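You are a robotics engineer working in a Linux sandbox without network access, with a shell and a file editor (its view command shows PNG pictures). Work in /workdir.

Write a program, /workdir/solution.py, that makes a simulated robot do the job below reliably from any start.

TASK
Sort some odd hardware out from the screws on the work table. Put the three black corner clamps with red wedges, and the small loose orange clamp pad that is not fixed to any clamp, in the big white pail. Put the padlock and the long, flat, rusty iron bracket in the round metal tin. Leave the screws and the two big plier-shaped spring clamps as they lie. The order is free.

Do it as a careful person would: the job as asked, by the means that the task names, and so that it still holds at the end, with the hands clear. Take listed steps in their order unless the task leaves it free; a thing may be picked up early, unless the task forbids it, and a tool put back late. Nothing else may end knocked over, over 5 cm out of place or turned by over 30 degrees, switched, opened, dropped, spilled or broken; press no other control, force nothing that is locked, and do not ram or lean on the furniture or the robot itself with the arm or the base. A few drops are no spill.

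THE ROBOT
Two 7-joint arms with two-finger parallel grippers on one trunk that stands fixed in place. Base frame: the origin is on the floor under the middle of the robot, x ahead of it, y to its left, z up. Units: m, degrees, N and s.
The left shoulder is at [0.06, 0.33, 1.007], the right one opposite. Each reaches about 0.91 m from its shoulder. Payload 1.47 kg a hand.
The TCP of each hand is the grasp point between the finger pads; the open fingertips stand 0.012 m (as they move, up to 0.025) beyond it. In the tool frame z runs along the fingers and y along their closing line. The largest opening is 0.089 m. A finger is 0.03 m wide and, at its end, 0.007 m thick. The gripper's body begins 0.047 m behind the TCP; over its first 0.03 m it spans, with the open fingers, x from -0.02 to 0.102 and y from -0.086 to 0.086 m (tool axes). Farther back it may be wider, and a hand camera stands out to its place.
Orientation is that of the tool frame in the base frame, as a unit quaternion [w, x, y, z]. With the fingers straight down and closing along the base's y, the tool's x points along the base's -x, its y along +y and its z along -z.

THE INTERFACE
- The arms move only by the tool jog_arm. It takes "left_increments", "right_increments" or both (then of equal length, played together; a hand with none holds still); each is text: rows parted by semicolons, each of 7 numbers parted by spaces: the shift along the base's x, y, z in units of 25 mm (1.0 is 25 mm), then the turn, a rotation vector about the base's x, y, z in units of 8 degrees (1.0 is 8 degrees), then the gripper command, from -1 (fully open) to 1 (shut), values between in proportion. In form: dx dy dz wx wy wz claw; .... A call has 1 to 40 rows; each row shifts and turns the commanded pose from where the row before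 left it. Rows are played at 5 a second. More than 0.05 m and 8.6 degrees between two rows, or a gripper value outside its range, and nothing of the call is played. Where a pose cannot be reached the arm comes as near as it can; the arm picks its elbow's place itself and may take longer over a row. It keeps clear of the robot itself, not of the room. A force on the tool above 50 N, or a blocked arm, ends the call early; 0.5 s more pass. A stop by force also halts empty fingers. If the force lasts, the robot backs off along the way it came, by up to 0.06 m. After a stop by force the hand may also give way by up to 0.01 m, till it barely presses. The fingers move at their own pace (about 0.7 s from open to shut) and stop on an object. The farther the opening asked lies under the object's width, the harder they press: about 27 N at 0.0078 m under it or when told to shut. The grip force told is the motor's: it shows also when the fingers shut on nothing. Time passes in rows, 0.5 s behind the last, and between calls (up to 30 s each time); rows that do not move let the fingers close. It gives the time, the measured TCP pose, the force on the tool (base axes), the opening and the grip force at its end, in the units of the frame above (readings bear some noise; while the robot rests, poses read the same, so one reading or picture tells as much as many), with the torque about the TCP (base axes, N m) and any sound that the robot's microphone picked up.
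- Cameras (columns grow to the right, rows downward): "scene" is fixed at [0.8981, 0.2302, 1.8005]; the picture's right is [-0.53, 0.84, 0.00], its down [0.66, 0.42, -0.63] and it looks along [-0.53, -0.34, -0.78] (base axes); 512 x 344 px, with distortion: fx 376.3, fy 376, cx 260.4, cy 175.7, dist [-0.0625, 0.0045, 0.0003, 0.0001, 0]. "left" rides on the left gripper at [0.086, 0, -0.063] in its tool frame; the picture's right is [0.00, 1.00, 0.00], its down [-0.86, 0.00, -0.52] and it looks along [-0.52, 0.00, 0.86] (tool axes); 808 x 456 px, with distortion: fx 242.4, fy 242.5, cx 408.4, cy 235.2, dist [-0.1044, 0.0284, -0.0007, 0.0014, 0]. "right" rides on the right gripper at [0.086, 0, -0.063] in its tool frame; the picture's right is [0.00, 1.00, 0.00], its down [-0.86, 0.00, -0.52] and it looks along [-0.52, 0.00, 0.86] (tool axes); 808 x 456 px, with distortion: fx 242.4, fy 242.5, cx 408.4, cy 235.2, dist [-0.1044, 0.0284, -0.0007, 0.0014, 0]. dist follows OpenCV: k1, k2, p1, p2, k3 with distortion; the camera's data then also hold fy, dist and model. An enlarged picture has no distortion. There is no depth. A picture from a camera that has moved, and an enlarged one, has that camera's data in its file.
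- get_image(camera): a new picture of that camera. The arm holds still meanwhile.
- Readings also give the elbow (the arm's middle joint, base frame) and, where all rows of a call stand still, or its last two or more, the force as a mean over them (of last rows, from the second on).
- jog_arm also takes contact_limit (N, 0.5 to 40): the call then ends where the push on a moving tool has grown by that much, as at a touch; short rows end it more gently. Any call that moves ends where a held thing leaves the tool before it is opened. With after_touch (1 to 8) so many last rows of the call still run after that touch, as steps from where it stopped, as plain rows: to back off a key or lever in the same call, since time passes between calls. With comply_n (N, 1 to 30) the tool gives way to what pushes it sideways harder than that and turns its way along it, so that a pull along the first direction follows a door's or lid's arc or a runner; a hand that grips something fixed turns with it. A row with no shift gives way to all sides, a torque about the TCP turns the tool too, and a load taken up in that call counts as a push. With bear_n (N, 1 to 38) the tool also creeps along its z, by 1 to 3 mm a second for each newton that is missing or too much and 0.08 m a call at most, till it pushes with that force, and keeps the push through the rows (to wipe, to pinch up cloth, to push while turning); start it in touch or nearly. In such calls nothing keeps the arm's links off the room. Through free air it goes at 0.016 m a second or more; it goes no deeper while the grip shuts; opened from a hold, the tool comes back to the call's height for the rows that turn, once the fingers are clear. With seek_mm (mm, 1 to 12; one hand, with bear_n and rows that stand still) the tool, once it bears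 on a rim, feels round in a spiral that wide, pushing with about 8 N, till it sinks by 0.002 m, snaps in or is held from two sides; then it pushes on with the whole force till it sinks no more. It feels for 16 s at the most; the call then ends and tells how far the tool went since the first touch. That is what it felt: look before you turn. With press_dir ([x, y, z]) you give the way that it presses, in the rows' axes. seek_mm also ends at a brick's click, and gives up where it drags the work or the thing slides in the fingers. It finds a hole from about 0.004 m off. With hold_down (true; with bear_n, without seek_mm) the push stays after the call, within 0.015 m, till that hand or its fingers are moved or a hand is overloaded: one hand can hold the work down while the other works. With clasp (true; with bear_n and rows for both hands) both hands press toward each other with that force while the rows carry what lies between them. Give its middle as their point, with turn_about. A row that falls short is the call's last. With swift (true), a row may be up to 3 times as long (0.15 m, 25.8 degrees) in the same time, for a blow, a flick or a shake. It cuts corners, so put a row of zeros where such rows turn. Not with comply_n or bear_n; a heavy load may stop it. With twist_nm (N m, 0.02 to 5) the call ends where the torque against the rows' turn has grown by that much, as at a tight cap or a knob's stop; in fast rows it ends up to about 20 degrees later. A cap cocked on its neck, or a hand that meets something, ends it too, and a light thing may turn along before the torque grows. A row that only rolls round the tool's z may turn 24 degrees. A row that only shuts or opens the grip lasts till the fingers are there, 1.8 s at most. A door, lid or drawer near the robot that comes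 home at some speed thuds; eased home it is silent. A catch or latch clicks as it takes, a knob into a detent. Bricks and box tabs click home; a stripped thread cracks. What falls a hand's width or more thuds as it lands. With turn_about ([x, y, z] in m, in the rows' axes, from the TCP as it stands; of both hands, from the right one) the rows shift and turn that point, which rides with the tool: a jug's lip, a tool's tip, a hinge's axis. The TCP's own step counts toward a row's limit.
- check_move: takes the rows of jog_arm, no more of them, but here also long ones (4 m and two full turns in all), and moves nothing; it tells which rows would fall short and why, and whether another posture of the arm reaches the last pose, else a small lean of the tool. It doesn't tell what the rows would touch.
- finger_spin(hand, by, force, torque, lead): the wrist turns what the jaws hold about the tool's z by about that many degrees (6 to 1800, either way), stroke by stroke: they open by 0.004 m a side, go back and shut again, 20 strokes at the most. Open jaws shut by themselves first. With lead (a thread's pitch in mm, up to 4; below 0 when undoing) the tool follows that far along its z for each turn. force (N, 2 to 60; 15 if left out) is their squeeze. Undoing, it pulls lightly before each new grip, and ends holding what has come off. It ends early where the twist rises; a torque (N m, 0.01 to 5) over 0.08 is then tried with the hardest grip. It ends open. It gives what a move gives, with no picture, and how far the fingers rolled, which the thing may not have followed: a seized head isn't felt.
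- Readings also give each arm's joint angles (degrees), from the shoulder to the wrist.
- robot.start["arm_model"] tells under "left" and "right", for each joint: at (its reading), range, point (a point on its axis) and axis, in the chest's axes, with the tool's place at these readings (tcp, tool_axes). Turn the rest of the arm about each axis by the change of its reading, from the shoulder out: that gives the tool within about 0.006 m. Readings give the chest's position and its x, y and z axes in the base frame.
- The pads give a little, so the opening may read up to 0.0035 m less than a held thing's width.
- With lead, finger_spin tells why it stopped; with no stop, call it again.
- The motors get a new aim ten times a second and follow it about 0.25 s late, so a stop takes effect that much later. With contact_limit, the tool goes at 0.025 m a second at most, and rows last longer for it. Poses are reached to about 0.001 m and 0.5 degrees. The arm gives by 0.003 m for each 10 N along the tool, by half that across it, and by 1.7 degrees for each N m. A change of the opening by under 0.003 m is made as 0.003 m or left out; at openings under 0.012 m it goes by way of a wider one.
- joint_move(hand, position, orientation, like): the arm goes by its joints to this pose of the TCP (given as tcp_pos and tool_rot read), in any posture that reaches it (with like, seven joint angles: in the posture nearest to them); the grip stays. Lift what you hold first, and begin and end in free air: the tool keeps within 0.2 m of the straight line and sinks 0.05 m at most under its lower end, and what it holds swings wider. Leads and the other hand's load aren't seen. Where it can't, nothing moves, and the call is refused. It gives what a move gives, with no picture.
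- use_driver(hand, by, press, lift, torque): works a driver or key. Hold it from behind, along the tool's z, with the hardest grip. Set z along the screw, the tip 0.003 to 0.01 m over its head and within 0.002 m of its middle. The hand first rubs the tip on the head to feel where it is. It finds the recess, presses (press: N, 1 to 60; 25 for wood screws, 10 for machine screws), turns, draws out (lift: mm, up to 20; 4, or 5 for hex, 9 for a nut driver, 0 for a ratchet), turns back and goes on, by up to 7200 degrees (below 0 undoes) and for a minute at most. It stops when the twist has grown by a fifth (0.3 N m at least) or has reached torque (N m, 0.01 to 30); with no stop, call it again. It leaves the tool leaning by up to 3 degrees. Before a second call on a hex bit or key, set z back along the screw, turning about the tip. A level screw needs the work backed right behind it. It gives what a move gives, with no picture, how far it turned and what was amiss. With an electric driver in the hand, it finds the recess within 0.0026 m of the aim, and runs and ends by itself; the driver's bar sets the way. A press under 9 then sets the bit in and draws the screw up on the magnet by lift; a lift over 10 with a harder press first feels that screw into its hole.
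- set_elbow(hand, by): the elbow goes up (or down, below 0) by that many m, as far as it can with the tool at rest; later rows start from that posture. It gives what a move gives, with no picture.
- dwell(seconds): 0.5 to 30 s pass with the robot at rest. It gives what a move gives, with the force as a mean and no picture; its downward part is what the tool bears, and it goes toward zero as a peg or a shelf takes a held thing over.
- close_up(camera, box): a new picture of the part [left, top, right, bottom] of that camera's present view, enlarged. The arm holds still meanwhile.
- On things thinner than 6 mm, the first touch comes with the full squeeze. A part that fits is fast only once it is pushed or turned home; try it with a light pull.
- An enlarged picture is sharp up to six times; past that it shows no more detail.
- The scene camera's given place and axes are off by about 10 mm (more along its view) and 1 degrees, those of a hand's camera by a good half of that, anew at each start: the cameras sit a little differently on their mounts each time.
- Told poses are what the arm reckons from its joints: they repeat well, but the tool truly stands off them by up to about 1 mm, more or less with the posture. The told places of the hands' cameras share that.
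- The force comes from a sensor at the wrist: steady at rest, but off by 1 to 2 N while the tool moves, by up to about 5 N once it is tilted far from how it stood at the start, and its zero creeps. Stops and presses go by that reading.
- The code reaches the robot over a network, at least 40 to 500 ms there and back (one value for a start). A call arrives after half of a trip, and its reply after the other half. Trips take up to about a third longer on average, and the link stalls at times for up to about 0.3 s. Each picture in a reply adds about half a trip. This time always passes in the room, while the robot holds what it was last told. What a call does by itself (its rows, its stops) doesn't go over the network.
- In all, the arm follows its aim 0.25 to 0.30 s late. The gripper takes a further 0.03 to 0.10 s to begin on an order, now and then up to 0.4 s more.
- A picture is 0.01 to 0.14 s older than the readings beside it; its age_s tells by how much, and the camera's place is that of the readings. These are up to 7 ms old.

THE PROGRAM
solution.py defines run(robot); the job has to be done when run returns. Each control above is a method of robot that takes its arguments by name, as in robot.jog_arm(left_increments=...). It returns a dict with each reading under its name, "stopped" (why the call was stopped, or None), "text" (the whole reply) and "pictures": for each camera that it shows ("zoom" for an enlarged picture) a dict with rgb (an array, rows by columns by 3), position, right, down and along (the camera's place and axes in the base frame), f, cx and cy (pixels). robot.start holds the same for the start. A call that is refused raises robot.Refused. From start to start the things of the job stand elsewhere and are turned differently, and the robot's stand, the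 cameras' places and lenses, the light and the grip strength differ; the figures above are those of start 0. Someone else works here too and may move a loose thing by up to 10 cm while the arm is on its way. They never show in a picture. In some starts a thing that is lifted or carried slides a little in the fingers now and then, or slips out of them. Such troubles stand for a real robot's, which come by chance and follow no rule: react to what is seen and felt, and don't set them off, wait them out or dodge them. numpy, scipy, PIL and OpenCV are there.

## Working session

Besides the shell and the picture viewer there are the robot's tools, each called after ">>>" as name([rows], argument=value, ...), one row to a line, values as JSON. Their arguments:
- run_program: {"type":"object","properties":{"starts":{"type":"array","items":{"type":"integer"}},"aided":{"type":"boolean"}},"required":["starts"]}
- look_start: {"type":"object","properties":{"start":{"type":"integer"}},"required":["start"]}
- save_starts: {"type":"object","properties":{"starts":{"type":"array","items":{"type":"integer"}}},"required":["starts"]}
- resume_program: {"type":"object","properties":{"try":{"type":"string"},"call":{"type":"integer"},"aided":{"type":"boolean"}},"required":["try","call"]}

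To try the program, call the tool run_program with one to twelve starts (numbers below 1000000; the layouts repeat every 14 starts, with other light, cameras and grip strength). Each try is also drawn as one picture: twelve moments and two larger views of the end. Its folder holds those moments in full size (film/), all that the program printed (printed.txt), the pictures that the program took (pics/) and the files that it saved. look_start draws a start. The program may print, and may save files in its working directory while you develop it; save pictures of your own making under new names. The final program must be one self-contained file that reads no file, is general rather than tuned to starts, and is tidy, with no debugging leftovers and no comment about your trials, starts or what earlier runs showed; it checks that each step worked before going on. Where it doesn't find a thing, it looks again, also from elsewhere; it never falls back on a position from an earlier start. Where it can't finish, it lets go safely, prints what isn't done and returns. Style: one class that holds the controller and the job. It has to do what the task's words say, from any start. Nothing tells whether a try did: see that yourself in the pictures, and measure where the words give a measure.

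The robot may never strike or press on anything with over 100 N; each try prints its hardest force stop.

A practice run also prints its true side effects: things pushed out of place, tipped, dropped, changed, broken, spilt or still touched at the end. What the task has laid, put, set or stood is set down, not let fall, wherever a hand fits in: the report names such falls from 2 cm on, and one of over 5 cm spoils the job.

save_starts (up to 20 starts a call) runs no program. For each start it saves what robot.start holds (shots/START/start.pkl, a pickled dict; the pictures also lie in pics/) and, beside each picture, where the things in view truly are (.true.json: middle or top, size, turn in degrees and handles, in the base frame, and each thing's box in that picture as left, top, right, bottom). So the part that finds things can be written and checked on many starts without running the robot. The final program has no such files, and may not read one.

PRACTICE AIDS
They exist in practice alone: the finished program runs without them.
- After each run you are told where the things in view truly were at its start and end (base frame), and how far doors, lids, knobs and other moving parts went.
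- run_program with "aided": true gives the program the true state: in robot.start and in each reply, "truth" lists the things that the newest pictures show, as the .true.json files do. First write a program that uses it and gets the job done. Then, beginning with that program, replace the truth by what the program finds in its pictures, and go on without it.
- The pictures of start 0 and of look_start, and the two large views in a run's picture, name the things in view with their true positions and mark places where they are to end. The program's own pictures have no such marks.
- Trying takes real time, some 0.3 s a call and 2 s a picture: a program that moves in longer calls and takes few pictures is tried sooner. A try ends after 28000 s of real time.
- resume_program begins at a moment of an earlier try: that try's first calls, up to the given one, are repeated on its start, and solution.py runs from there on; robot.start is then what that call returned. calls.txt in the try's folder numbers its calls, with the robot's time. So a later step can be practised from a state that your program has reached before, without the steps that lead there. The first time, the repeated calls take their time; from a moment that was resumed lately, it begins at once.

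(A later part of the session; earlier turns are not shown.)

View /workdir/pics/scenes.png

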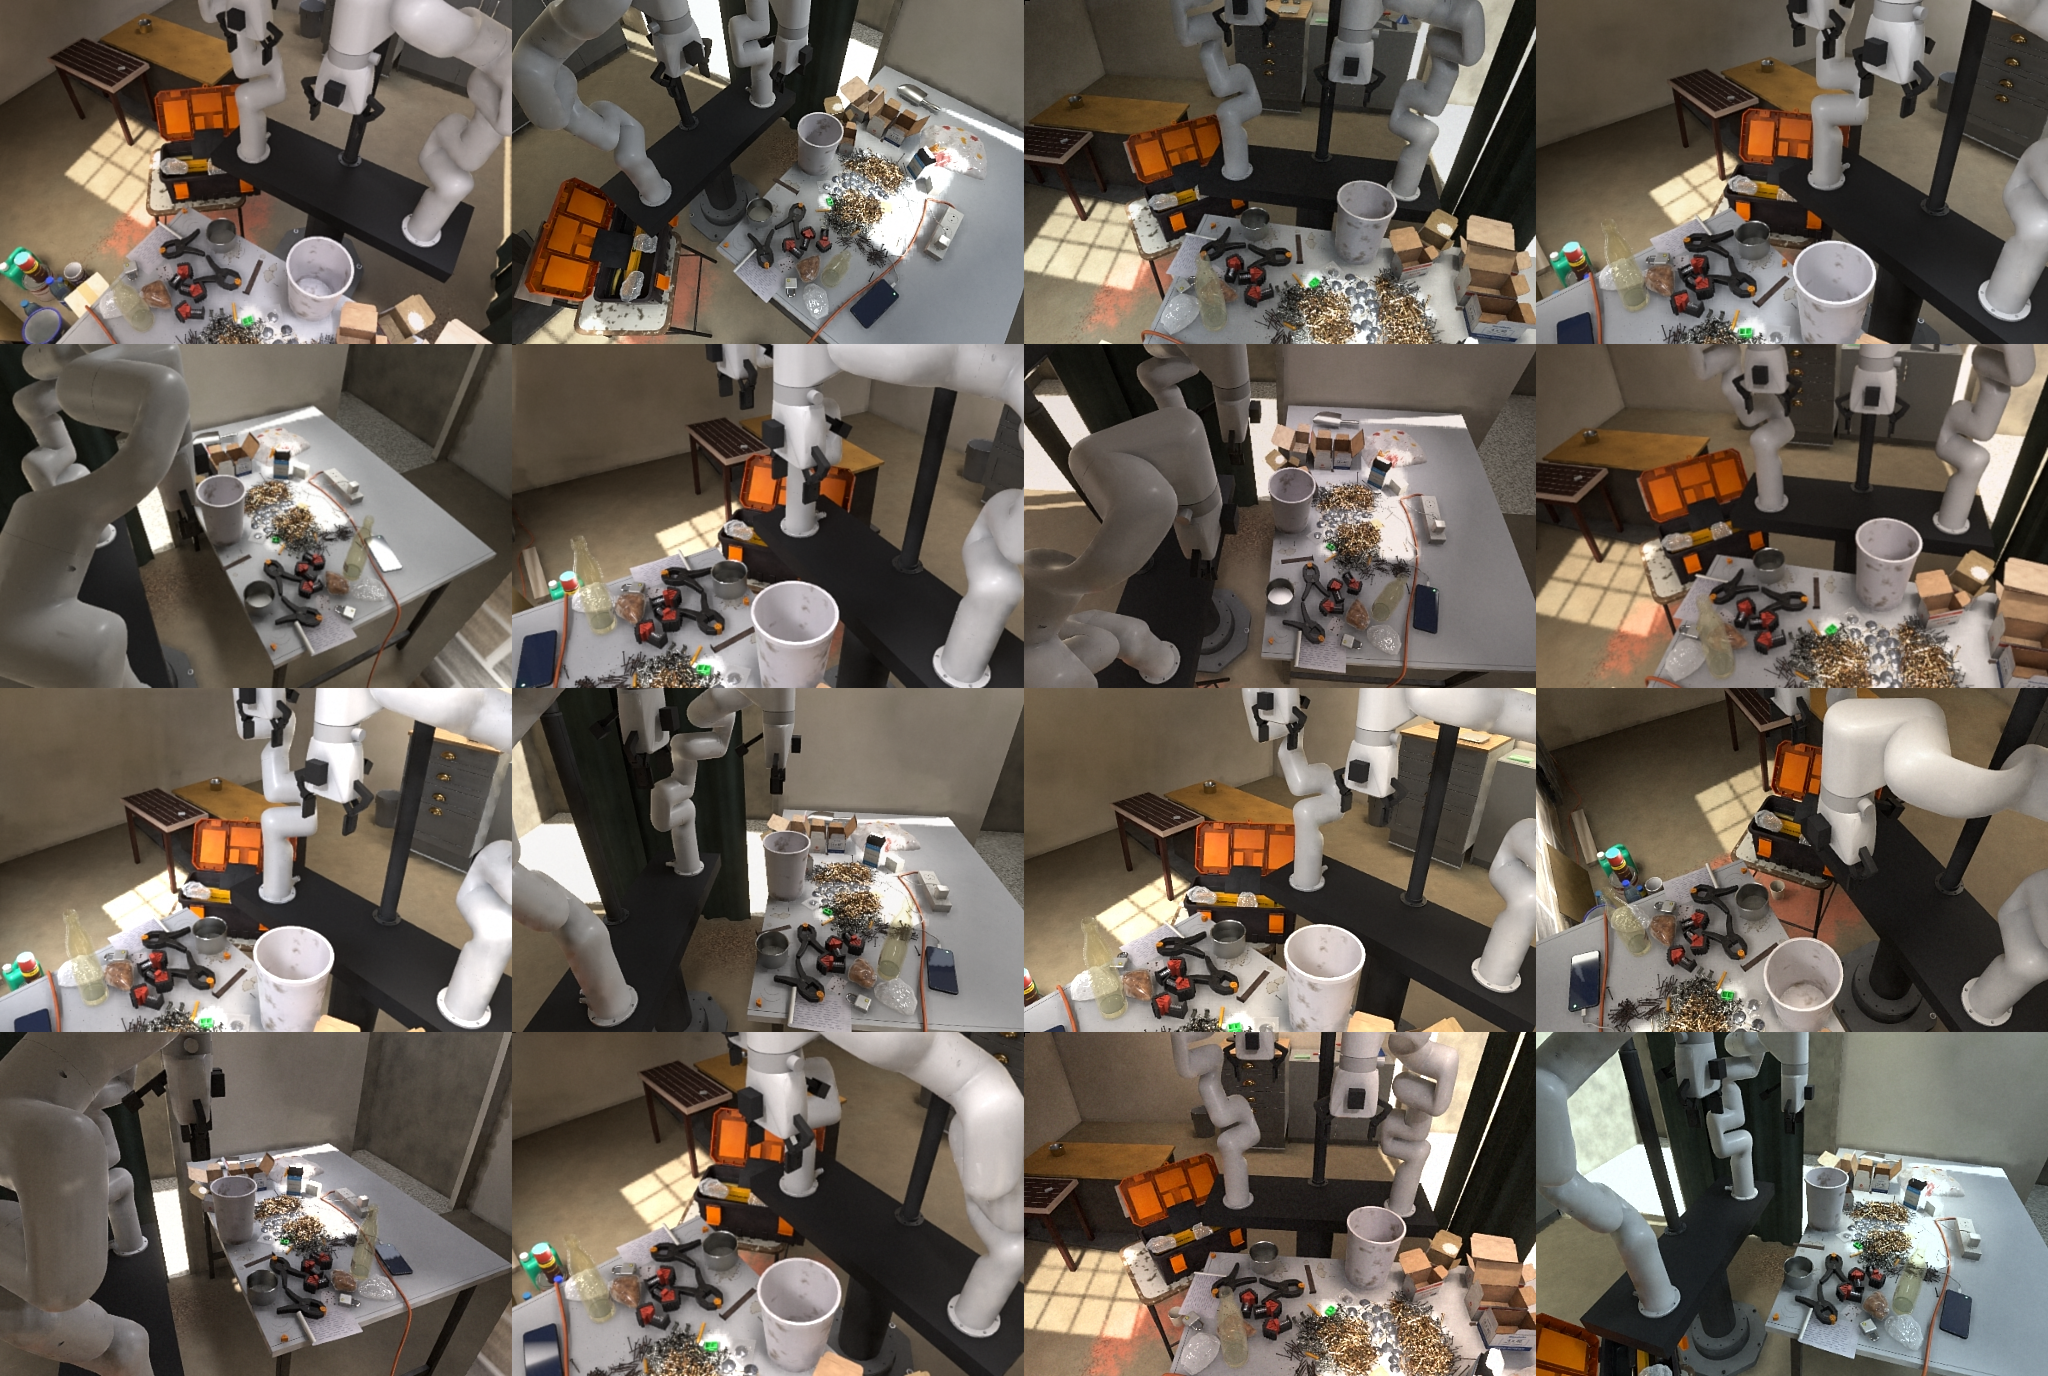

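```bash
cd /workdir; python3 -c "
import json,pickle
import collections
by=collections.defaultdict(list)
for s in range(20):
    d=pickle.load(open(f'shots/{s}/start.pkl','rb'))
    print('--',s,d['left_tcp_pos'],d['right_tcp_pos'],d['right_tool_rot'],d['right_joint angles'],d['chest position'],d['chest axes'][0],d['pictures']['scene']['position'],d['pictures']['scene']['f'],d['pictures']['left']['f'],d['pictures']['right']['f'])
    seen=set()
    for c in ['scene','left','right']:
      for x in json.load(open(f'shots/{s}/pics/000_{c}.true.json'))['things']:
        x.pop('box',None)
        k=json.dumps(x)
        if k in seen: continue
        seen.add(k); by[x['name']].append((s,x))
for n,l in by.items():
    print(n)
    for s,x in l:
        print('  ',s,[v for k,v in x.items() if k!='name'])
"

```

```text
-- 0 [0.3157, 0.055, 1.2773] [0.2425, -0.2083, 1.3112] [-0.002, 0.001, 1.0, 0.002] [56.3, -27.9, -10.5, 80.2, -5.7, 127.0, -136.4] [0.0001, 0.0001, 1.0071] [1.0, -0.0002, 0.0] [0.8981 0.2302 1.8005] 376.3 242.4 242.4
-- 1 [0.3826, 0.0827, 1.1996] [0.27, -0.1717, 1.2989] [0.0, 0.0, 1.0, 0.0] [52.5, -22.6, -8.7, 80.0, -3.9, 122.3, -137.7] [0.0, 0.0, 1.007] [1.0, -0.0002, 0.0] [ 0.7664 -0.4939  1.7921] 306.4 242.4 242.4
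-- 2 [0.316, 0.0532, 1.2245] [0.2333, -0.2192, 1.3206] [0.0, 0.001, 1.0, 0.0] [54.6, -28.1, -9.5, 78.1, -5.7, 129.5, -137.4] [-0.0002, -0.0001, 1.0069] [1.0, -0.0002, 0.0] [1.1318 0.022  1.6073] 348.6 242.4 242.4
-- 3 [0.3116, 0.0757, 1.2749] [0.2755, -0.1642, 1.3] [0.0, 0.001, 1.0, 0.0] [50.3, -20.8, -7.4, 78.5, -3.1, 122.1, -138.3] [0.0001, -0.0, 1.0071] [1.0, -0.0002, 0.0] [0.8751 0.5062 1.6214] 428.3 242.4 242.4
-- 4 [0.3202, -0.0027, 1.2418] [0.2968, -0.2556, 1.2716] [0.0, 0.0, 1.0, -0.001] [75.1, -36.0, -25.6, 89.4, -17.6, 122.6, -135.8] [-0.0002, 0.0001, 1.007] [1.0, 0.0, 0.0] [ 0.238  -0.6951  1.6816] 337.9 242.4 242.4
-- 5 [0.3792, 0.0978, 1.1991] [0.347, -0.1813, 1.2676] [0.0, 0.0, 1.0, 0.0] [73.8, -20.6, -30.3, 81.7, -11.3, 115.8, -140.0] [0.0, -0.0002, 1.007] [1.0, -0.0002, 0.0] [0.7544 0.6446 1.5686] 438.4 242.4 242.4
-- 6 [0.3119, 0.0698, 1.2596] [0.3128, -0.2349, 1.2834] [0.0, 0.0, 1.0, 0.0] [83.2, -31.9, -30.4, 83.2, -18.7, 123.6, -133.9] [0.0, 0.0, 1.0071] [1.0, -0.0002, 0.0] [ 0.4695 -0.5252  1.7808] 325.9 242.4 242.4
-- 7 [0.3201, 0.0144, 1.1989] [0.3092, -0.2401, 1.2285] [-0.001, -0.001, 1.0, 0.0] [68.0, -36.9, -24.1, 100.1, -15.5, 113.6, -138.1] [-0.0, -0.0001, 1.007] [1.0, -0.0002, 0.0] [1.1788 0.0358 1.5978] 381.4 242.4 242.4
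-- 8 [0.3162, 0.0535, 1.2357] [0.2245, -0.2278, 1.3169] [-0.001, 0.0, 1.0, 0.0] [55.5, -30.6, -9.4, 80.3, -6.2, 129.8, -136.6] [-0.0, 0.0, 1.0072] [1.0, 0.0, 0.0] [0.867  0.4802 1.561 ] 411.4 242.4 242.4
-- 9 [0.4614, 0.0338, 1.232] [0.2467, -0.2056, 1.3254] [0.0, 0.002, 1.0, 0.0] [54.6, -24.4, -10.1, 74.5, -5.4, 129.3, -137.8] [0.0001, 0.0, 1.0069] [1.0, 0.0, 0.0] [ 0.5322 -0.8094  1.5288] 329.5 242.4 242.4
-- 10 [0.3195, 0.0174, 1.199] [0.2738, -0.2804, 1.2856] [0.0, 0.001, 1.0, 0.0] [73.8, -38.5, -23.2, 87.5, -18.0, 127.3, -135.7] [-0.0001, -0.0001, 1.007] [1.0, 0.0, 0.0] [1.044  0.4337 1.5433] 416.5 242.4 242.4
-- 11 [0.382, 0.0851, 1.2231] [0.3129, -0.2358, 1.2841] [0.0, 0.001, 1.0, 0.0] [83.2, -31.9, -30.4, 83.1, -18.8, 123.7, -133.9] [0.0001, -0.0, 1.0069] [1.0, -0.0002, 0.0] [0.6491 0.4521 1.77  ] 416.0 242.4 242.4
-- 12 [0.3163, 0.0512, 1.2713] [0.2582, -0.1898, 1.3002] [-0.001, 0.0, 1.0, -0.001] [54.2, -25.8, -9.6, 81.9, -5.0, 123.6, -137.2] [-0.0, -0.0001, 1.007] [1.0, -0.0002, 0.0] [ 0.173  -0.7323  1.4963] 327.8 242.4 242.4
-- 13 [0.4608, 0.0388, 1.2478] [0.2991, -0.2524, 1.2472] [0.0, 0.0, 1.0, -0.001] [72.9, -38.5, -25.0, 96.2, -17.4, 118.4, -135.6] [0.0001, 0.0002, 1.0067] [1.0, -0.0002, 0.0] [0.8331 0.51   1.6455] 438.4 242.4 242.4
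-- 14 [0.4604, 0.0407, 1.2467] [0.2489, -0.2016, 1.3083] [0.0, 0.0, 1.0, 0.0] [55.3, -26.9, -10.0, 80.5, -5.6, 125.9, -137.0] [0.0001, 0.0001, 1.007] [1.0, 0.0, 0.0] [ 1.1981 -0.0513  1.602 ] 349.0 242.4 242.4
-- 15 [0.3829, 0.0816, 1.1993] [0.2539, -0.1951, 1.3038] [-0.001, -0.001, 1.0, 0.0] [57.4, -26.5, -11.1, 81.2, -6.0, 124.8, -136.2] [0.0002, 0.0, 1.0069] [1.0, 0.0, 0.0] [ 0.6398 -0.8026  1.5322] 305.8 242.4 242.4
-- 16 [0.3831, 0.0816, 1.2205] [0.3073, -0.2425, 1.289] [0.001, 0.0, 1.0, 0.0] [77.5, -31.0, -28.0, 82.6, -17.0, 124.1, -136.8] [-0.0, 0.0, 1.007] [1.0, 0.0, 0.0] [ 1.1995 -0.0809  1.5117] 359.6 242.4 242.4
-- 17 [0.387, 0.0576, 1.2474] [0.2571, -0.1917, 1.3218] [0.0, 0.0, 1.0, 0.0] [54.6, -22.4, -10.2, 74.2, -4.9, 127.8, -137.8] [0.0002, -0.0, 1.0071] [1.0, -0.0002, 0.0] [ 0.878  -0.713   1.4937] 297.6 242.4 242.4
-- 18 [0.4612, 0.0381, 1.2266] [0.2485, -0.2021, 1.3184] [0.0, 0.0, 1.0, 0.0] [54.8, -25.1, -10.0, 76.8, -5.4, 127.8, -137.5] [0.0001, -0.0001, 1.0068] [1.0, 0.0, 0.0] [ 0.5974 -1.1839  1.6568] 438.4 242.4 242.4
-- 19 [0.3035, 0.1037, 1.2528] [0.3269, -0.2159, 1.246] [0.0, 0.0, 1.0, 0.0] [74.5, -31.3, -28.1, 92.6, -15.6, 114.7, -136.7] [0.0002, 0.0001, 1.0071] [1.0, -0.0002, 0.0] [0.9576 0.2142 1.7391] 410.3 242.4 242.4
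padlock
   0 [[0.694, -0.325, 0.809], [0.038, 0.062, 0.017], -35.0, 0, [0.8, 0.817]]
   1 [[0.698, -0.299, 0.809], [0.038, 0.062, 0.017], -142.0, 0, [0.8, 0.817]]
   2 [[0.643, -0.304, 0.808], [0.038, 0.062, 0.017], 54.0, 0, [0.8, 0.817]]
   3 [[0.686, -0.288, 0.809], [0.038, 0.062, 0.017], -128.0, 0, [0.8, 0.817]]
   4 [[0.678, -0.352, 0.809], [0.038, 0.062, 0.017], 39.0, 0, [0.8, 0.817]]
   5 [[0.636, -0.238, 0.809], [0.038, 0.062, 0.017], -128.0, 0, [0.8, 0.817]]
   6 [[0.637, -0.247, 0.809], [0.038, 0.062, 0.017], -107.0, 0, [0.8, 0.817]]
   7 [[0.702, -0.364, 0.808], [0.038, 0.062, 0.017], 178.0, 0, [0.8, 0.817]]
   8 [[0.636, -0.338, 0.809], [0.038, 0.062, 0.017], -128.0, 0, [0.8, 0.817]]
   9 [[0.686, -0.296, 0.808], [0.038, 0.062, 0.017], 64.0, 0, [0.8, 0.817]]
   10 [[0.74, -0.373, 0.808], [0.038, 0.062, 0.017], 131.0, 0, [0.8, 0.817]]
   11 [[0.686, -0.288, 0.809], [0.038, 0.062, 0.017], -128.0, 0, [0.8, 0.817]]
   12 [[0.636, -0.238, 0.809], [0.038, 0.062, 0.017], -128.0, 0, [0.8, 0.817]]
   13 [[0.686, -0.288, 0.809], [0.038, 0.062, 0.017], -128.0, 0, [0.8, 0.817]]
   14 [[0.694, -0.325, 0.809], [0.038, 0.062, 0.017], -35.0, 0, [0.8, 0.817]]
   15 [[0.698, -0.299, 0.809], [0.038, 0.062, 0.017], -142.0, 0, [0.8, 0.817]]
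   16 [[0.643, -0.304, 0.808], [0.038, 0.062, 0.017], 54.0, 0, [0.8, 0.817]]
   17 [[0.686, -0.288, 0.809], [0.038, 0.062, 0.017], -128.0, 0, [0.8, 0.817]]
   18 [[0.678, -0.352, 0.809], [0.038, 0.062, 0.017], 39.0, 0, [0.8, 0.817]]
   19 [[0.636, -0.238, 0.809], [0.038, 0.062, 0.017], -128.0, 0, [0.8, 0.817]]
sorting tin
   0 [[0.467, -0.17, 0.829], [0.091, 0.089, 0.057], -90.0, 0, [0.8, 0.857]]
   1 [[0.467, -0.17, 0.829], [0.091, 0.089, 0.057], -90.0, 0, [0.8, 0.857]]
   2 [[0.417, -0.17, 0.829], [0.091, 0.089, 0.057], -90.0, 0, [0.8, 0.857]]
   3 [[0.467, -0.17, 0.829], [0.091, 0.089, 0.057], -90.0, 0, [0.8, 0.857]]
   4 [[0.467, -0.22, 0.829], [0.091, 0.089, 0.057], -90.0, 0, [0.8, 0.857]]
   5 [[0.417, -0.12, 0.829], [0.091, 0.089, 0.057], -90.0, 0, [0.8, 0.857]]
   6 [[0.417, -0.12, 0.829], [0.091, 0.089, 0.057], -90.0, 0, [0.8, 0.857]]
   7 [[0.467, -0.22, 0.829], [0.091, 0.089, 0.057], -90.0, 0, [0.8, 0.857]]
   8 [[0.417, -0.22, 0.829], [0.091, 0.089, 0.057], -90.0, 0, [0.8, 0.857]]
   9 [[0.467, -0.17, 0.829], [0.091, 0.089, 0.057], -90.0, 0, [0.8, 0.857]]
   10 [[0.517, -0.22, 0.829], [0.091, 0.089, 0.057], -90.0, 0, [0.8, 0.857]]
   11 [[0.467, -0.17, 0.829], [0.091, 0.089, 0.057], -90.0, 0, [0.8, 0.857]]
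   12 [[0.417, -0.12, 0.829], [0.091, 0.089, 0.057], -90.0, 0, [0.8, 0.857]]
   13 [[0.467, -0.17, 0.829], [0.091, 0.089, 0.057], -90.0, 0, [0.8, 0.857]]
   14 [[0.467, -0.17, 0.829], [0.091, 0.089, 0.057], -90.0, 0, [0.8, 0.857]]
   15 [[0.467, -0.17, 0.829], [0.091, 0.089, 0.057], -90.0, 0, [0.8, 0.857]]
   16 [[0.417, -0.17, 0.829], [0.091, 0.089, 0.057], -90.0, 0, [0.8, 0.857]]
   17 [[0.467, -0.17, 0.829], [0.091, 0.089, 0.057], -90.0, 0, [0.8, 0.857]]
   18 [[0.467, -0.22, 0.829], [0.091, 0.089, 0.057], -90.0, 0, [0.8, 0.857]]
   19 [[0.417, -0.12, 0.829], [0.091, 0.089, 0.057], -90.0, 0, [0.8, 0.857]]
corner clamp
   0 [[0.627, -0.195, 0.817], [0.076, 0.052, 0.034], 178.0, 0, [0.8, 0.834]]
   0 [[0.644, -0.138, 0.817], [0.076, 0.052, 0.034], 108.0, 0, [0.8, 0.834]]
   0 [[0.694, -0.109, 0.817], [0.076, 0.052, 0.034], -60.0, 0, [0.8, 0.834]]
   1 [[0.627, -0.195, 0.817], [0.076, 0.052, 0.034], 178.0, 0, [0.8, 0.834]]
   1 [[0.644, -0.138, 0.817], [0.076, 0.052, 0.034], 108.0, 0, [0.8, 0.834]]
   1 [[0.694, -0.109, 0.817], [0.076, 0.052, 0.034], -60.0, 0, [0.8, 0.834]]
   2 [[0.577, -0.195, 0.817], [0.076, 0.052, 0.034], 178.0, 0, [0.8, 0.834]]
   2 [[0.594, -0.138, 0.817], [0.076, 0.052, 0.034], 108.0, 0, [0.8, 0.834]]
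   2 [[0.644, -0.109, 0.817], [0.076, 0.052, 0.034], -60.0, 0, [0.8, 0.834]]
   3 [[0.627, -0.195, 0.817], [0.076, 0.052, 0.034], 178.0, 0, [0.8, 0.834]]
   3 [[0.644, -0.138, 0.817], [0.076, 0.052, 0.034], 108.0, 0, [0.8, 0.834]]
   3 [[0.694, -0.109, 0.817], [0.076, 0.052, 0.034], -60.0, 0, [0.8, 0.834]]
   4 [[0.627, -0.245, 0.817], [0.076, 0.052, 0.034], 178.0, 0, [0.8, 0.834]]
   4 [[0.644, -0.188, 0.817], [0.076, 0.052, 0.034], 108.0, 0, [0.8, 0.834]]
   4 [[0.694, -0.159, 0.817], [0.076, 0.052, 0.034], -60.0, 0, [0.8, 0.834]]
   5 [[0.577, -0.145, 0.817], [0.076, 0.052, 0.034], 178.0, 0, [0.8, 0.834]]
   5 [[0.594, -0.088, 0.817], [0.076, 0.052, 0.034], 108.0, 0, [0.8, 0.834]]
   5 [[0.644, -0.059, 0.817], [0.076, 0.052, 0.034], -60.0, 0, [0.8, 0.834]]
   6 [[0.577, -0.145, 0.817], [0.076, 0.052, 0.034], 178.0, 0, [0.8, 0.834]]
   6 [[0.594, -0.088, 0.817], [0.076, 0.052, 0.034], 108.0, 0, [0.8, 0.834]]
   6 [[0.644, -0.059, 0.817], [0.076, 0.052, 0.034], -60.0, 0, [0.8, 0.834]]
   7 [[0.627, -0.245, 0.817], [0.076, 0.052, 0.034], 178.0, 0, [0.8, 0.834]]
   7 [[0.644, -0.188, 0.817], [0.076, 0.052, 0.034], 108.0, 0, [0.8, 0.834]]
   7 [[0.694, -0.159, 0.817], [0.076, 0.052, 0.034], -60.0, 0, [0.8, 0.834]]
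   8 [[0.577, -0.245, 0.817], [0.076, 0.052, 0.034], 178.0, 0, [0.8, 0.834]]
   8 [[0.594, -0.188, 0.817], [0.076, 0.052, 0.034], 108.0, 0, [0.8, 0.834]]
   8 [[0.644, -0.159, 0.817], [0.076, 0.052, 0.034], -60.0, 0, [0.8, 0.834]]
   9 [[0.627, -0.195, 0.817], [0.076, 0.052, 0.034], 178.0, 0, [0.8, 0.834]]
   9 [[0.644, -0.138, 0.817], [0.076, 0.052, 0.034], 108.0, 0, [0.8, 0.834]]
   9 [[0.694, -0.109, 0.817], [0.076, 0.052, 0.034], -60.0, 0, [0.8, 0.834]]
   10 [[0.677, -0.245, 0.817], [0.076, 0.052, 0.034], 178.0, 0, [0.8, 0.834]]
   10 [[0.694, -0.188, 0.817], [0.076, 0.052, 0.034], 108.0, 0, [0.8, 0.834]]
   10 [[0.744, -0.159, 0.817], [0.076, 0.052, 0.034], -60.0, 0, [0.8, 0.834]]
   11 [[0.627, -0.195, 0.817], [0.076, 0.052, 0.034], 178.0, 0, [0.8, 0.834]]
   11 [[0.644, -0.138, 0.817], [0.076, 0.052, 0.034], 108.0, 0, [0.8, 0.834]]
   11 [[0.694, -0.109, 0.817], [0.076, 0.052, 0.034], -60.0, 0, [0.8, 0.834]]
   12 [[0.577, -0.145, 0.817], [0.076, 0.052, 0.034], 178.0, 0, [0.8, 0.834]]
   12 [[0.594, -0.088, 0.817], [0.076, 0.052, 0.034], 108.0, 0, [0.8, 0.834]]
   12 [[0.644, -0.059, 0.817], [0.076, 0.052, 0.034], -60.0, 0, [0.8, 0.834]]
   13 [[0.627, -0.195, 0.817], [0.076, 0.052, 0.034], 178.0, 0, [0.8, 0.834]]
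   13 [[0.644, -0.138, 0.817], [0.076, 0.052, 0.034], 108.0, 0, [0.8, 0.834]]
   13 [[0.694, -0.109, 0.817], [0.076, 0.052, 0.034], -60.0, 0, [0.8, 0.834]]
   14 [[0.627, -0.195, 0.817], [0.076, 0.052, 0.034], 178.0, 0, [0.8, 0.834]]
   14 [[0.644, -0.138, 0.817], [0.076, 0.052, 0.034], 108.0, 0, [0.8, 0.834]]
   14 [[0.694, -0.109, 0.817], [0.076, 0.052, 0.034], -60.0, 0, [0.8, 0.834]]
   15 [[0.627, -0.195, 0.817], [0.076, 0.052, 0.034], 178.0, 0, [0.8, 0.834]]
   15 [[0.644, -0.138, 0.817], [0.076, 0.052, 0.034], 108.0, 0, [0.8, 0.834]]
   15 [[0.694, -0.109, 0.817], [0.076, 0.052, 0.034], -60.0, 0, [0.8, 0.834]]
   16 [[0.577, -0.195, 0.817], [0.076, 0.052, 0.034], 178.0, 0, [0.8, 0.834]]
   16 [[0.594, -0.138, 0.817], [0.076, 0.052, 0.034], 108.0, 0, [0.8, 0.834]]
   16 [[0.644, -0.109, 0.817], [0.076, 0.052, 0.034], -60.0, 0, [0.8, 0.834]]
   17 [[0.627, -0.195, 0.817], [0.076, 0.052, 0.034], 178.0, 0, [0.8, 0.834]]
   17 [[0.644, -0.138, 0.817], [0.076, 0.052, 0.034], 108.0, 0, [0.8, 0.834]]
   17 [[0.694, -0.109, 0.817], [0.076, 0.052, 0.034], -60.0, 0, [0.8, 0.834]]
   18 [[0.627, -0.245, 0.817], [0.076, 0.052, 0.034], 178.0, 0, [0.8, 0.834]]
   18 [[0.644, -0.188, 0.817], [0.076, 0.052, 0.034], 108.0, 0, [0.8, 0.834]]
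   18 [[0.694, -0.159, 0.817], [0.076, 0.052, 0.034], -60.0, 0, [0.8, 0.834]]
   19 [[0.577, -0.145, 0.817], [0.076, 0.052, 0.034], 178.0, 0, [0.8, 0.834]]
   19 [[0.594, -0.088, 0.817], [0.076, 0.052, 0.034], 108.0, 0, [0.8, 0.834]]
   19 [[0.644, -0.059, 0.817], [0.076, 0.052, 0.034], -60.0, 0, [0.8, 0.834]]
white pail
   0 [[0.482, 0.14, 0.9], [0.15, 0.146, 0.2], -90.0, 0, [0.8, 1.0]]
   1 [[0.482, 0.14, 0.9], [0.15, 0.146, 0.2], -90.0, 0, [0.8, 1.0]]
   2 [[0.432, 0.14, 0.9], [0.15, 0.146, 0.2], -90.0, 0, [0.8, 1.0]]
   3 [[0.482, 0.14, 0.9], [0.15, 0.146, 0.2], -90.0, 0, [0.8, 1.0]]
   4 [[0.482, 0.09, 0.9], [0.15, 0.146, 0.2], -90.0, 0, [0.8, 1.0]]
   5 [[0.432, 0.19, 0.9], [0.15, 0.146, 0.2], -90.0, 0, [0.8, 1.0]]
   6 [[0.432, 0.19, 0.9], [0.15, 0.146, 0.2], -90.0, 0, [0.8, 1.0]]
   7 [[0.482, 0.09, 0.9], [0.15, 0.146, 0.2], -90.0, 0, [0.8, 1.0]]
   8 [[0.432, 0.09, 0.9], [0.15, 0.146, 0.2], -90.0, 0, [0.8, 1.0]]
   9 [[0.482, 0.14, 0.9], [0.15, 0.146, 0.2], -90.0, 0, [0.8, 1.0]]
   10 [[0.532, 0.09, 0.9], [0.15, 0.146, 0.2], -90.0, 0, [0.8, 1.0]]
   11 [[0.482, 0.14, 0.9], [0.15, 0.146, 0.2], -90.0, 0, [0.8, 1.0]]
   12 [[0.432, 0.19, 0.9], [0.15, 0.146, 0.2], -90.0, 0, [0.8, 1.0]]
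   13 [[0.482, 0.14, 0.9], [0.15, 0.146, 0.2], -90.0, 0, [0.8, 1.0]]
   14 [[0.482, 0.14, 0.9], [0.15, 0.146, 0.2], -90.0, 0, [0.8, 1.0]]
   15 [[0.482, 0.14, 0.9], [0.15, 0.146, 0.2], -90.0, 0, [0.8, 1.0]]
   16 [[0.432, 0.14, 0.9], [0.15, 0.146, 0.2], -90.0, 0, [0.8, 1.0]]
   17 [[0.482, 0.14, 0.9], [0.15, 0.146, 0.2], -90.0, 0, [0.8, 1.0]]
   18 [[0.482, 0.09, 0.9], [0.15, 0.146, 0.2], -90.0, 0, [0.8, 1.0]]
   19 [[0.432, 0.19, 0.9], [0.15, 0.146, 0.2], -90.0, 0, [0.8, 1.0]]
orange clamp pad
   0 [[0.45, -0.335, 0.807], [0.018, 0.012, 0.014], -92.0, 0, [0.8, 0.814]]
   1 [[0.448, -0.323, 0.807], [0.018, 0.012, 0.014], -105.0, 0, [0.8, 0.814]]
   2 [[0.426, -0.305, 0.807], [0.018, 0.012, 0.014], 143.0, 0, [0.8, 0.814]]
   3 [[0.439, -0.073, 0.807], [0.018, 0.012, 0.014], 48.0, 0, [0.8, 0.814]]
   4 [[0.445, -0.359, 0.807], [0.018, 0.012, 0.014], -80.0, 0, [0.8, 0.814]]
   5 [[0.408, -0.051, 0.807], [0.018, 0.012, 0.014], -105.0, 0, [0.8, 0.814]]
   6 [[0.399, -0.257, 0.807], [0.018, 0.012, 0.014], 85.0, 0, [0.8, 0.814]]
   7 [[0.451, -0.351, 0.807], [0.018, 0.012, 0.014], -100.0, 0, [0.8, 0.814]]
   8 [[0.419, -0.15, 0.807], [0.018, 0.012, 0.014], -74.0, 0, [0.8, 0.814]]
   9 [[0.449, -0.322, 0.807], [0.018, 0.012, 0.014], 101.0, 0, [0.8, 0.814]]
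   10 [[0.491, -0.355, 0.807], [0.018, 0.012, 0.014], -53.0, 0, [0.8, 0.814]]
   11 [[0.44, -0.298, 0.807], [0.018, 0.012, 0.014], -30.0, 0, [0.8, 0.814]]
   12 [[0.415, -0.281, 0.807], [0.018, 0.012, 0.014], -14.0, 0, [0.8, 0.814]]
   13 [[0.446, -0.284, 0.807], [0.018, 0.012, 0.014], 168.0, 0, [0.8, 0.814]]
   14 [[0.45, -0.335, 0.807], [0.018, 0.012, 0.014], -92.0, 0, [0.8, 0.814]]
   15 [[0.448, -0.323, 0.807], [0.018, 0.012, 0.014], -105.0, 0, [0.8, 0.814]]
   16 [[0.426, -0.305, 0.807], [0.018, 0.012, 0.014], 143.0, 0, [0.8, 0.814]]
   17 [[0.439, -0.073, 0.807], [0.018, 0.012, 0.014], 48.0, 0, [0.8, 0.814]]
   18 [[0.445, -0.359, 0.807], [0.018, 0.012, 0.014], -80.0, 0, [0.8, 0.814]]
   19 [[0.408, -0.051, 0.807], [0.018, 0.012, 0.014], -105.0, 0, [0.8, 0.814]]
rusty iron bracket
   0 [[0.513, -0.029, 0.806], [0.111, 0.02, 0.012], -168.0, 0, [0.8, 0.812]]
   1 [[0.46, -0.016, 0.806], [0.111, 0.02, 0.012], -176.0, 0, [0.8, 0.812]]
   2 [[0.463, -0.029, 0.806], [0.111, 0.02, 0.012], -168.0, 0, [0.8, 0.812]]
   3 [[0.513, -0.029, 0.806], [0.111, 0.02, 0.012], -168.0, 0, [0.8, 0.812]]
   4 [[0.466, -0.047, 0.806], [0.111, 0.02, 0.012], 8.0, 0, [0.8, 0.812]]
   5 [[0.484, 0.034, 0.806], [0.111, 0.02, 0.012], -175.0, 0, [0.8, 0.812]]
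   6 [[0.463, 0.021, 0.806], [0.111, 0.02, 0.012], -168.0, 0, [0.8, 0.812]]
   7 [[0.513, -0.079, 0.806], [0.111, 0.02, 0.012], -168.0, 0, [0.8, 0.812]]
   8 [[0.463, -0.079, 0.806], [0.111, 0.02, 0.012], -168.0, 0, [0.8, 0.812]]
   9 [[0.461, -0.064, 0.806], [0.111, 0.02, 0.012], 26.0, 0, [0.8, 0.812]]
   10 [[0.563, -0.079, 0.806], [0.111, 0.02, 0.012], -168.0, 0, [0.8, 0.812]]
   11 [[0.513, -0.029, 0.806], [0.111, 0.02, 0.012], -168.0, 0, [0.8, 0.812]]
   12 [[0.463, 0.021, 0.806], [0.111, 0.02, 0.012], -168.0, 0, [0.8, 0.812]]
   13 [[0.513, -0.029, 0.806], [0.111, 0.02, 0.012], -168.0, 0, [0.8, 0.812]]
   14 [[0.513, -0.029, 0.806], [0.111, 0.02, 0.012], -168.0, 0, [0.8, 0.812]]
   15 [[0.46, -0.016, 0.806], [0.111, 0.02, 0.012], -176.0, 0, [0.8, 0.812]]
   16 [[0.463, -0.029, 0.806], [0.111, 0.02, 0.012], -168.0, 0, [0.8, 0.812]]
   17 [[0.513, -0.029, 0.806], [0.111, 0.02, 0.012], -168.0, 0, [0.8, 0.812]]
   18 [[0.466, -0.047, 0.806], [0.111, 0.02, 0.012], 8.0, 0, [0.8, 0.812]]
   19 [[0.484, 0.034, 0.806], [0.111, 0.02, 0.012], -175.0, 0, [0.8, 0.812]]
tuck tab
   1 [[0.468, 0.26, 0.884], 'turns', [0.39, -0.92, 0.0], [0.473, 0.262, 0.879], 70.0, [5.0, 100.0]]
   1 [[0.384, 0.399, 0.887], 'turns', [-0.56, -0.83, 0.0], [0.388, 0.396, 0.881], 72.0, [5.0, 100.0]]
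   2 [[0.418, 0.26, 0.884], 'turns', [0.39, -0.92, 0.0], [0.423, 0.262, 0.879], 70.0, [5.0, 100.0]]
   4 [[0.468, 0.21, 0.884], 'turns', [0.39, -0.92, 0.0], [0.473, 0.212, 0.879], 70.0, [5.0, 100.0]]
   5 [[0.418, 0.31, 0.884], 'turns', [0.39, -0.92, 0.0], [0.423, 0.312, 0.879], 70.0, [5.0, 100.0]]
   7 [[0.468, 0.21, 0.884], 'turns', [0.39, -0.92, 0.0], [0.473, 0.212, 0.879], 70.0, [5.0, 100.0]]
   8 [[0.418, 0.21, 0.884], 'turns', [0.39, -0.92, 0.0], [0.423, 0.212, 0.879], 70.0, [5.0, 100.0]]
   9 [[0.468, 0.26, 0.884], 'turns', [0.39, -0.92, 0.0], [0.473, 0.262, 0.879], 70.0, [5.0, 100.0]]
   10 [[0.518, 0.21, 0.884], 'turns', [0.39, -0.92, 0.0], [0.523, 0.212, 0.879], 70.0, [5.0, 100.0]]
   11 [[0.468, 0.26, 0.884], 'turns', [0.39, -0.92, 0.0], [0.473, 0.262, 0.879], 70.0, [5.0, 100.0]]
   13 [[0.468, 0.26, 0.884], 'turns', [0.39, -0.92, 0.0], [0.473, 0.262, 0.879], 70.0, [5.0, 100.0]]
   14 [[0.468, 0.26, 0.884], 'turns', [0.39, -0.92, 0.0], [0.473, 0.262, 0.879], 70.0, [5.0, 100.0]]
   15 [[0.468, 0.26, 0.884], 'turns', [0.39, -0.92, 0.0], [0.473, 0.262, 0.879], 70.0, [5.0, 100.0]]
   15 [[0.384, 0.399, 0.887], 'turns', [-0.56, -0.83, 0.0], [0.388, 0.396, 0.881], 72.0, [5.0, 100.0]]
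   16 [[0.418, 0.26, 0.884], 'turns', [0.39, -0.92, 0.0], [0.423, 0.262, 0.879], 70.0, [5.0, 100.0]]
   17 [[0.468, 0.26, 0.884], 'turns', [0.39, -0.92, 0.0], [0.473, 0.262, 0.879], 70.0, [5.0, 100.0]]
   18 [[0.468, 0.21, 0.884], 'turns', [0.39, -0.92, 0.0], [0.473, 0.212, 0.879], 70.0, [5.0, 100.0]]
   19 [[0.418, 0.31, 0.884], 'turns', [0.39, -0.92, 0.0], [0.423, 0.312, 0.879], 70.0, [5.0, 100.0]]
small carton lid
   1 [[0.494, 0.271, 0.87], 'turns', [0.39, -0.92, 0.0], [0.515, 0.28, 0.862], 158.0, [0.0, 200.0]]
   2 [[0.444, 0.271, 0.87], 'turns', [0.39, -0.92, 0.0], [0.465, 0.28, 0.862], 158.0, [0.0, 200.0]]
   5 [[0.444, 0.321, 0.87], 'turns', [0.39, -0.92, 0.0], [0.465, 0.33, 0.862], 158.0, [0.0, 200.0]]
   7 [[0.494, 0.221, 0.87], 'turns', [0.39, -0.92, 0.0], [0.515, 0.23, 0.862], 158.0, [0.0, 200.0]]
   8 [[0.444, 0.221, 0.87], 'turns', [0.39, -0.92, 0.0], [0.465, 0.23, 0.862], 158.0, [0.0, 200.0]]
   9 [[0.494, 0.271, 0.87], 'turns', [0.39, -0.92, 0.0], [0.515, 0.28, 0.862], 158.0, [0.0, 200.0]]
   10 [[0.544, 0.221, 0.87], 'turns', [0.39, -0.92, 0.0], [0.565, 0.23, 0.862], 158.0, [0.0, 200.0]]
   11 [[0.494, 0.271, 0.87], 'turns', [0.39, -0.92, 0.0], [0.515, 0.28, 0.862], 158.0, [0.0, 200.0]]
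   13 [[0.494, 0.271, 0.87], 'turns', [0.39, -0.92, 0.0], [0.515, 0.28, 0.862], 158.0, [0.0, 200.0]]
   14 [[0.494, 0.271, 0.87], 'turns', [0.39, -0.92, 0.0], [0.515, 0.28, 0.862], 158.0, [0.0, 200.0]]
   15 [[0.494, 0.271, 0.87], 'turns', [0.39, -0.92, 0.0], [0.515, 0.28, 0.862], 158.0, [0.0, 200.0]]
   16 [[0.444, 0.271, 0.87], 'turns', [0.39, -0.92, 0.0], [0.465, 0.28, 0.862], 158.0, [0.0, 200.0]]
   17 [[0.494, 0.271, 0.87], 'turns', [0.39, -0.92, 0.0], [0.515, 0.28, 0.862], 158.0, [0.0, 200.0]]
   18 [[0.494, 0.221, 0.87], 'turns', [0.39, -0.92, 0.0], [0.515, 0.23, 0.862], 158.0, [0.0, 200.0]]
side flap
   1 [[0.557, 0.245, 0.872], 'turns', [0.92, 0.39, 0.0], [0.556, 0.249, 0.86], 112.0, [0.0, 200.0]]
   1 [[0.434, 0.323, 0.865], 'turns', [0.83, -0.56, 0.0], [0.432, 0.319, 0.852], 72.0, [0.0, 200.0]]
   1 [[0.516, 0.341, 0.866], 'turns', [-0.92, -0.39, 0.0], [0.521, 0.331, 0.86], 152.0, [0.0, 200.0]]
   2 [[0.507, 0.245, 0.872], 'turns', [0.92, 0.39, 0.0], [0.506, 0.249, 0.86], 112.0, [0.0, 200.0]]
   5 [[0.384, 0.373, 0.865], 'turns', [0.83, -0.56, 0.0], [0.382, 0.369, 0.852], 72.0, [0.0, 200.0]]
   7 [[0.434, 0.273, 0.865], 'turns', [0.83, -0.56, 0.0], [0.432, 0.269, 0.852], 72.0, [0.0, 200.0]]
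   7 [[0.557, 0.195, 0.872], 'turns', [0.92, 0.39, 0.0], [0.556, 0.199, 0.86], 112.0, [0.0, 200.0]]
   8 [[0.507, 0.195, 0.872], 'turns', [0.92, 0.39, 0.0], [0.506, 0.199, 0.86], 112.0, [0.0, 200.0]]
   8 [[0.384, 0.273, 0.865], 'turns', [0.83, -0.56, 0.0], [0.382, 0.269, 0.852], 72.0, [0.0, 200.0]]
   11 [[0.434, 0.323, 0.865], 'turns', [0.83, -0.56, 0.0], [0.432, 0.319, 0.852], 72.0, [0.0, 200.0]]
   13 [[0.557, 0.245, 0.872], 'turns', [0.92, 0.39, 0.0], [0.556, 0.249, 0.86], 112.0, [0.0, 200.0]]
   14 [[0.557, 0.245, 0.872], 'turns', [0.92, 0.39, 0.0], [0.556, 0.249, 0.86], 112.0, [0.0, 200.0]]
   15 [[0.557, 0.245, 0.872], 'turns', [0.92, 0.39, 0.0], [0.556, 0.249, 0.86], 112.0, [0.0, 200.0]]
   15 [[0.434, 0.323, 0.865], 'turns', [0.83, -0.56, 0.0], [0.432, 0.319, 0.852], 72.0, [0.0, 200.0]]
   15 [[0.516, 0.341, 0.866], 'turns', [-0.92, -0.39, 0.0], [0.521, 0.331, 0.86], 152.0, [0.0, 200.0]]
   16 [[0.507, 0.245, 0.872], 'turns', [0.92, 0.39, 0.0], [0.506, 0.249, 0.86], 112.0, [0.0, 200.0]]
   16 [[0.384, 0.323, 0.865], 'turns', [0.83, -0.56, 0.0], [0.382, 0.319, 0.852], 72.0, [0.0, 200.0]]
   16 [[0.466, 0.341, 0.866], 'turns', [-0.92, -0.39, 0.0], [0.471, 0.331, 0.86], 152.0, [0.0, 200.0]]
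   18 [[0.557, 0.195, 0.872], 'turns', [0.92, 0.39, 0.0], [0.556, 0.199, 0.86], 112.0, [0.0, 200.0]]
   18 [[0.434, 0.273, 0.865], 'turns', [0.83, -0.56, 0.0], [0.432, 0.269, 0.852], 72.0, [0.0, 200.0]]
   18 [[0.516, 0.291, 0.866], 'turns', [-0.92, -0.39, 0.0], [0.521, 0.281, 0.86], 152.0, [0.0, 200.0]]
bagged 30 mm crystal button
   1 [[0.582, 0.079, 0.804], [0.03, 0.03, 0.008], -90.0, 0, [0.8, 0.808]]
   5 [[0.532, 0.129, 0.804], [0.03, 0.03, 0.008], -90.0, 0, [0.8, 0.808]]
   9 [[0.582, 0.079, 0.804], [0.03, 0.03, 0.008], -90.0, 0, [0.8, 0.808]]
   15 [[0.582, 0.079, 0.804], [0.03, 0.03, 0.008], -90.0, 0, [0.8, 0.808]]
   16 [[0.532, 0.079, 0.804], [0.03, 0.03, 0.008], -90.0, 0, [0.8, 0.808]]
   18 [[0.582, 0.029, 0.804], [0.03, 0.03, 0.008], -90.0, 0, [0.8, 0.808]]
small clear bag
   1 [[0.583, 0.079, 0.802], [[0.624, 0.082, 0.8], [0.587, 0.121, 0.8], [0.54, 0.075, 0.802], [0.579, 0.037, 0.804]], 0.811]
   5 [[0.533, 0.129, 0.802], [[0.574, 0.132, 0.8], [0.537, 0.171, 0.8], [0.49, 0.125, 0.802], [0.529, 0.087, 0.804]], 0.811]
   9 [[0.583, 0.08, 0.802], [[0.624, 0.082, 0.8], [0.587, 0.121, 0.8], [0.54, 0.075, 0.802], [0.579, 0.037, 0.804]], 0.811]
   15 [[0.583, 0.08, 0.802], [[0.624, 0.082, 0.8], [0.587, 0.121, 0.8], [0.54, 0.075, 0.802], [0.579, 0.037, 0.804]], 0.811]
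   16 [[0.533, 0.08, 0.802], [[0.574, 0.082, 0.8], [0.537, 0.121, 0.8], [0.49, 0.075, 0.802], [0.529, 0.037, 0.804]], 0.811]
   18 [[0.583, 0.03, 0.802], [[0.624, 0.032, 0.8], [0.587, 0.071, 0.8], [0.54, 0.025, 0.802], [0.579, -0.013, 0.804]], 0.811]
30 mm crystal button
   5 [[0.541, 0.176, 0.806], [0.03, 0.03, 0.008], -96.0, 14, [0.797, 0.815]]
   16 [[0.541, 0.126, 0.806], [0.03, 0.03, 0.008], -96.0, 14, [0.797, 0.815]]
   18 [[0.591, 0.076, 0.806], [0.03, 0.03, 0.008], -96.0, 14, [0.797, 0.815]]
spring clamp
   5 [[0.494, -0.06, 0.81], [0.128, 0.046, 0.021], 102.0, 0, [0.8, 0.821]]
green plastic end cover
   5 [[0.577, 0.08, 0.806], [0.02, 0.027, 0.012], -125.0, 0, [0.8, 0.812]]
```

```bash
mkdir -p /workdir/dev && cd /workdir && cat > dev/base.py <<'EOF'
import pickle, time
import numpy as np
from scipy.spatial.transform import Rotation as Rot
DOWN = Rot.from_quat([0, 1, 0, 0])
def rot_of(q): return Rot.from_quat([q[1], q[2], q[3], q[0]])
def down(yaw=0, pitch=0):
    return Rot.from_euler('z', yaw, degrees=True) * Rot.from_euler('y', pitch, degrees=True) * DOWN
class B:
    def __init__(s, robot):
        s.r = robot; s.st = robot.start; s.grip = {'left': -1, 'right': -1}; s.log = []
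    def pose(s, h): return np.array(s.st[h + '_tcp_pos']), rot_of(s.st[h + '_tool_rot'])
    def go(s, h, p, R=None, grip=None, step=0.04, **kw):
        p0, R0 = s.pose(h)
        if R is None: R = R0
        if grip is not None: s.grip[h] = grip
        d = np.array(p) - p0; w = np.degrees((R * R0.inv()).as_rotvec())
        n = int(max(1, np.ceil(np.linalg.norm(d) / step), np.ceil(np.linalg.norm(w) / 8)))
        row = ' '.join('%.5f' % v for v in [*(d / n / .025), *(w / n / 8), s.grip[h]])
        s.st = s.r.jog_arm(**{h + '_increments': ';'.join([row] * n)}, **kw)
        p1, R1 = s.pose(h)
        print(h, np.round(p, 4), '->', p1, 'ang', round(np.degrees((R1 * R.inv()).magnitude()), 2), s.st['stopped'], s.st[h + '_ft_force'], s.st[h + '_width'], s.st[h+'_joint angles'], list(s.st['pictures']))
        return s.st
    def snap(s, cam, box=None, tag=''):
        t=time.time()
        r = s.r.get_image(camera=cam) if box is None else s.r.close_up(camera=cam, box=box)
        s.log.append((tag, cam, box, r, dict(s.st, pictures=None)))
        print('snap', cam, box, {k: {a: (b.shape if a == 'rgb' else b) for a, b in v.items()} for k, v in r['pictures'].items()}, [k for k in r], time.time()-t)
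        return r
    def save(s): pickle.dump(s.log, open('log.pkl', 'wb'))
EOF
cat dev/base.py > solution.py; cat >> solution.py <<'EOF'
def run(robot):
    b = B(robot)
    print(robot.start.get('truth'))
    b.go('left', [0.30, 0.40, 1.28], down(0))
    print(b.st['text'])
    b.go('right', [0.55, -0.2, 1.15], down(0))
    r=b.snap('right'); print(r['text'])
    r=b.snap('right', [270, 40, 540, 220]); print(r['text'])
    r=b.snap('right', [200, 0, 600, 300])
    r=b.snap('right', [350, 100, 450, 200])
    b.go('right', [0.55, -0.2, 1.0], down(0))
    b.snap('right')
    b.snap('right', [200, 0, 600, 300])
    b.go('right', [0.55, -0.2, 1.15], down(0))
    b.go('right', [0.55, 0.14, 1.15], down(0))
    b.snap('right')
    b.snap('right', [200, 0, 600, 300])
    b.snap('scene', [80, 180, 380, 344])
    b.save()
EOF
```

```text
(no output)
```

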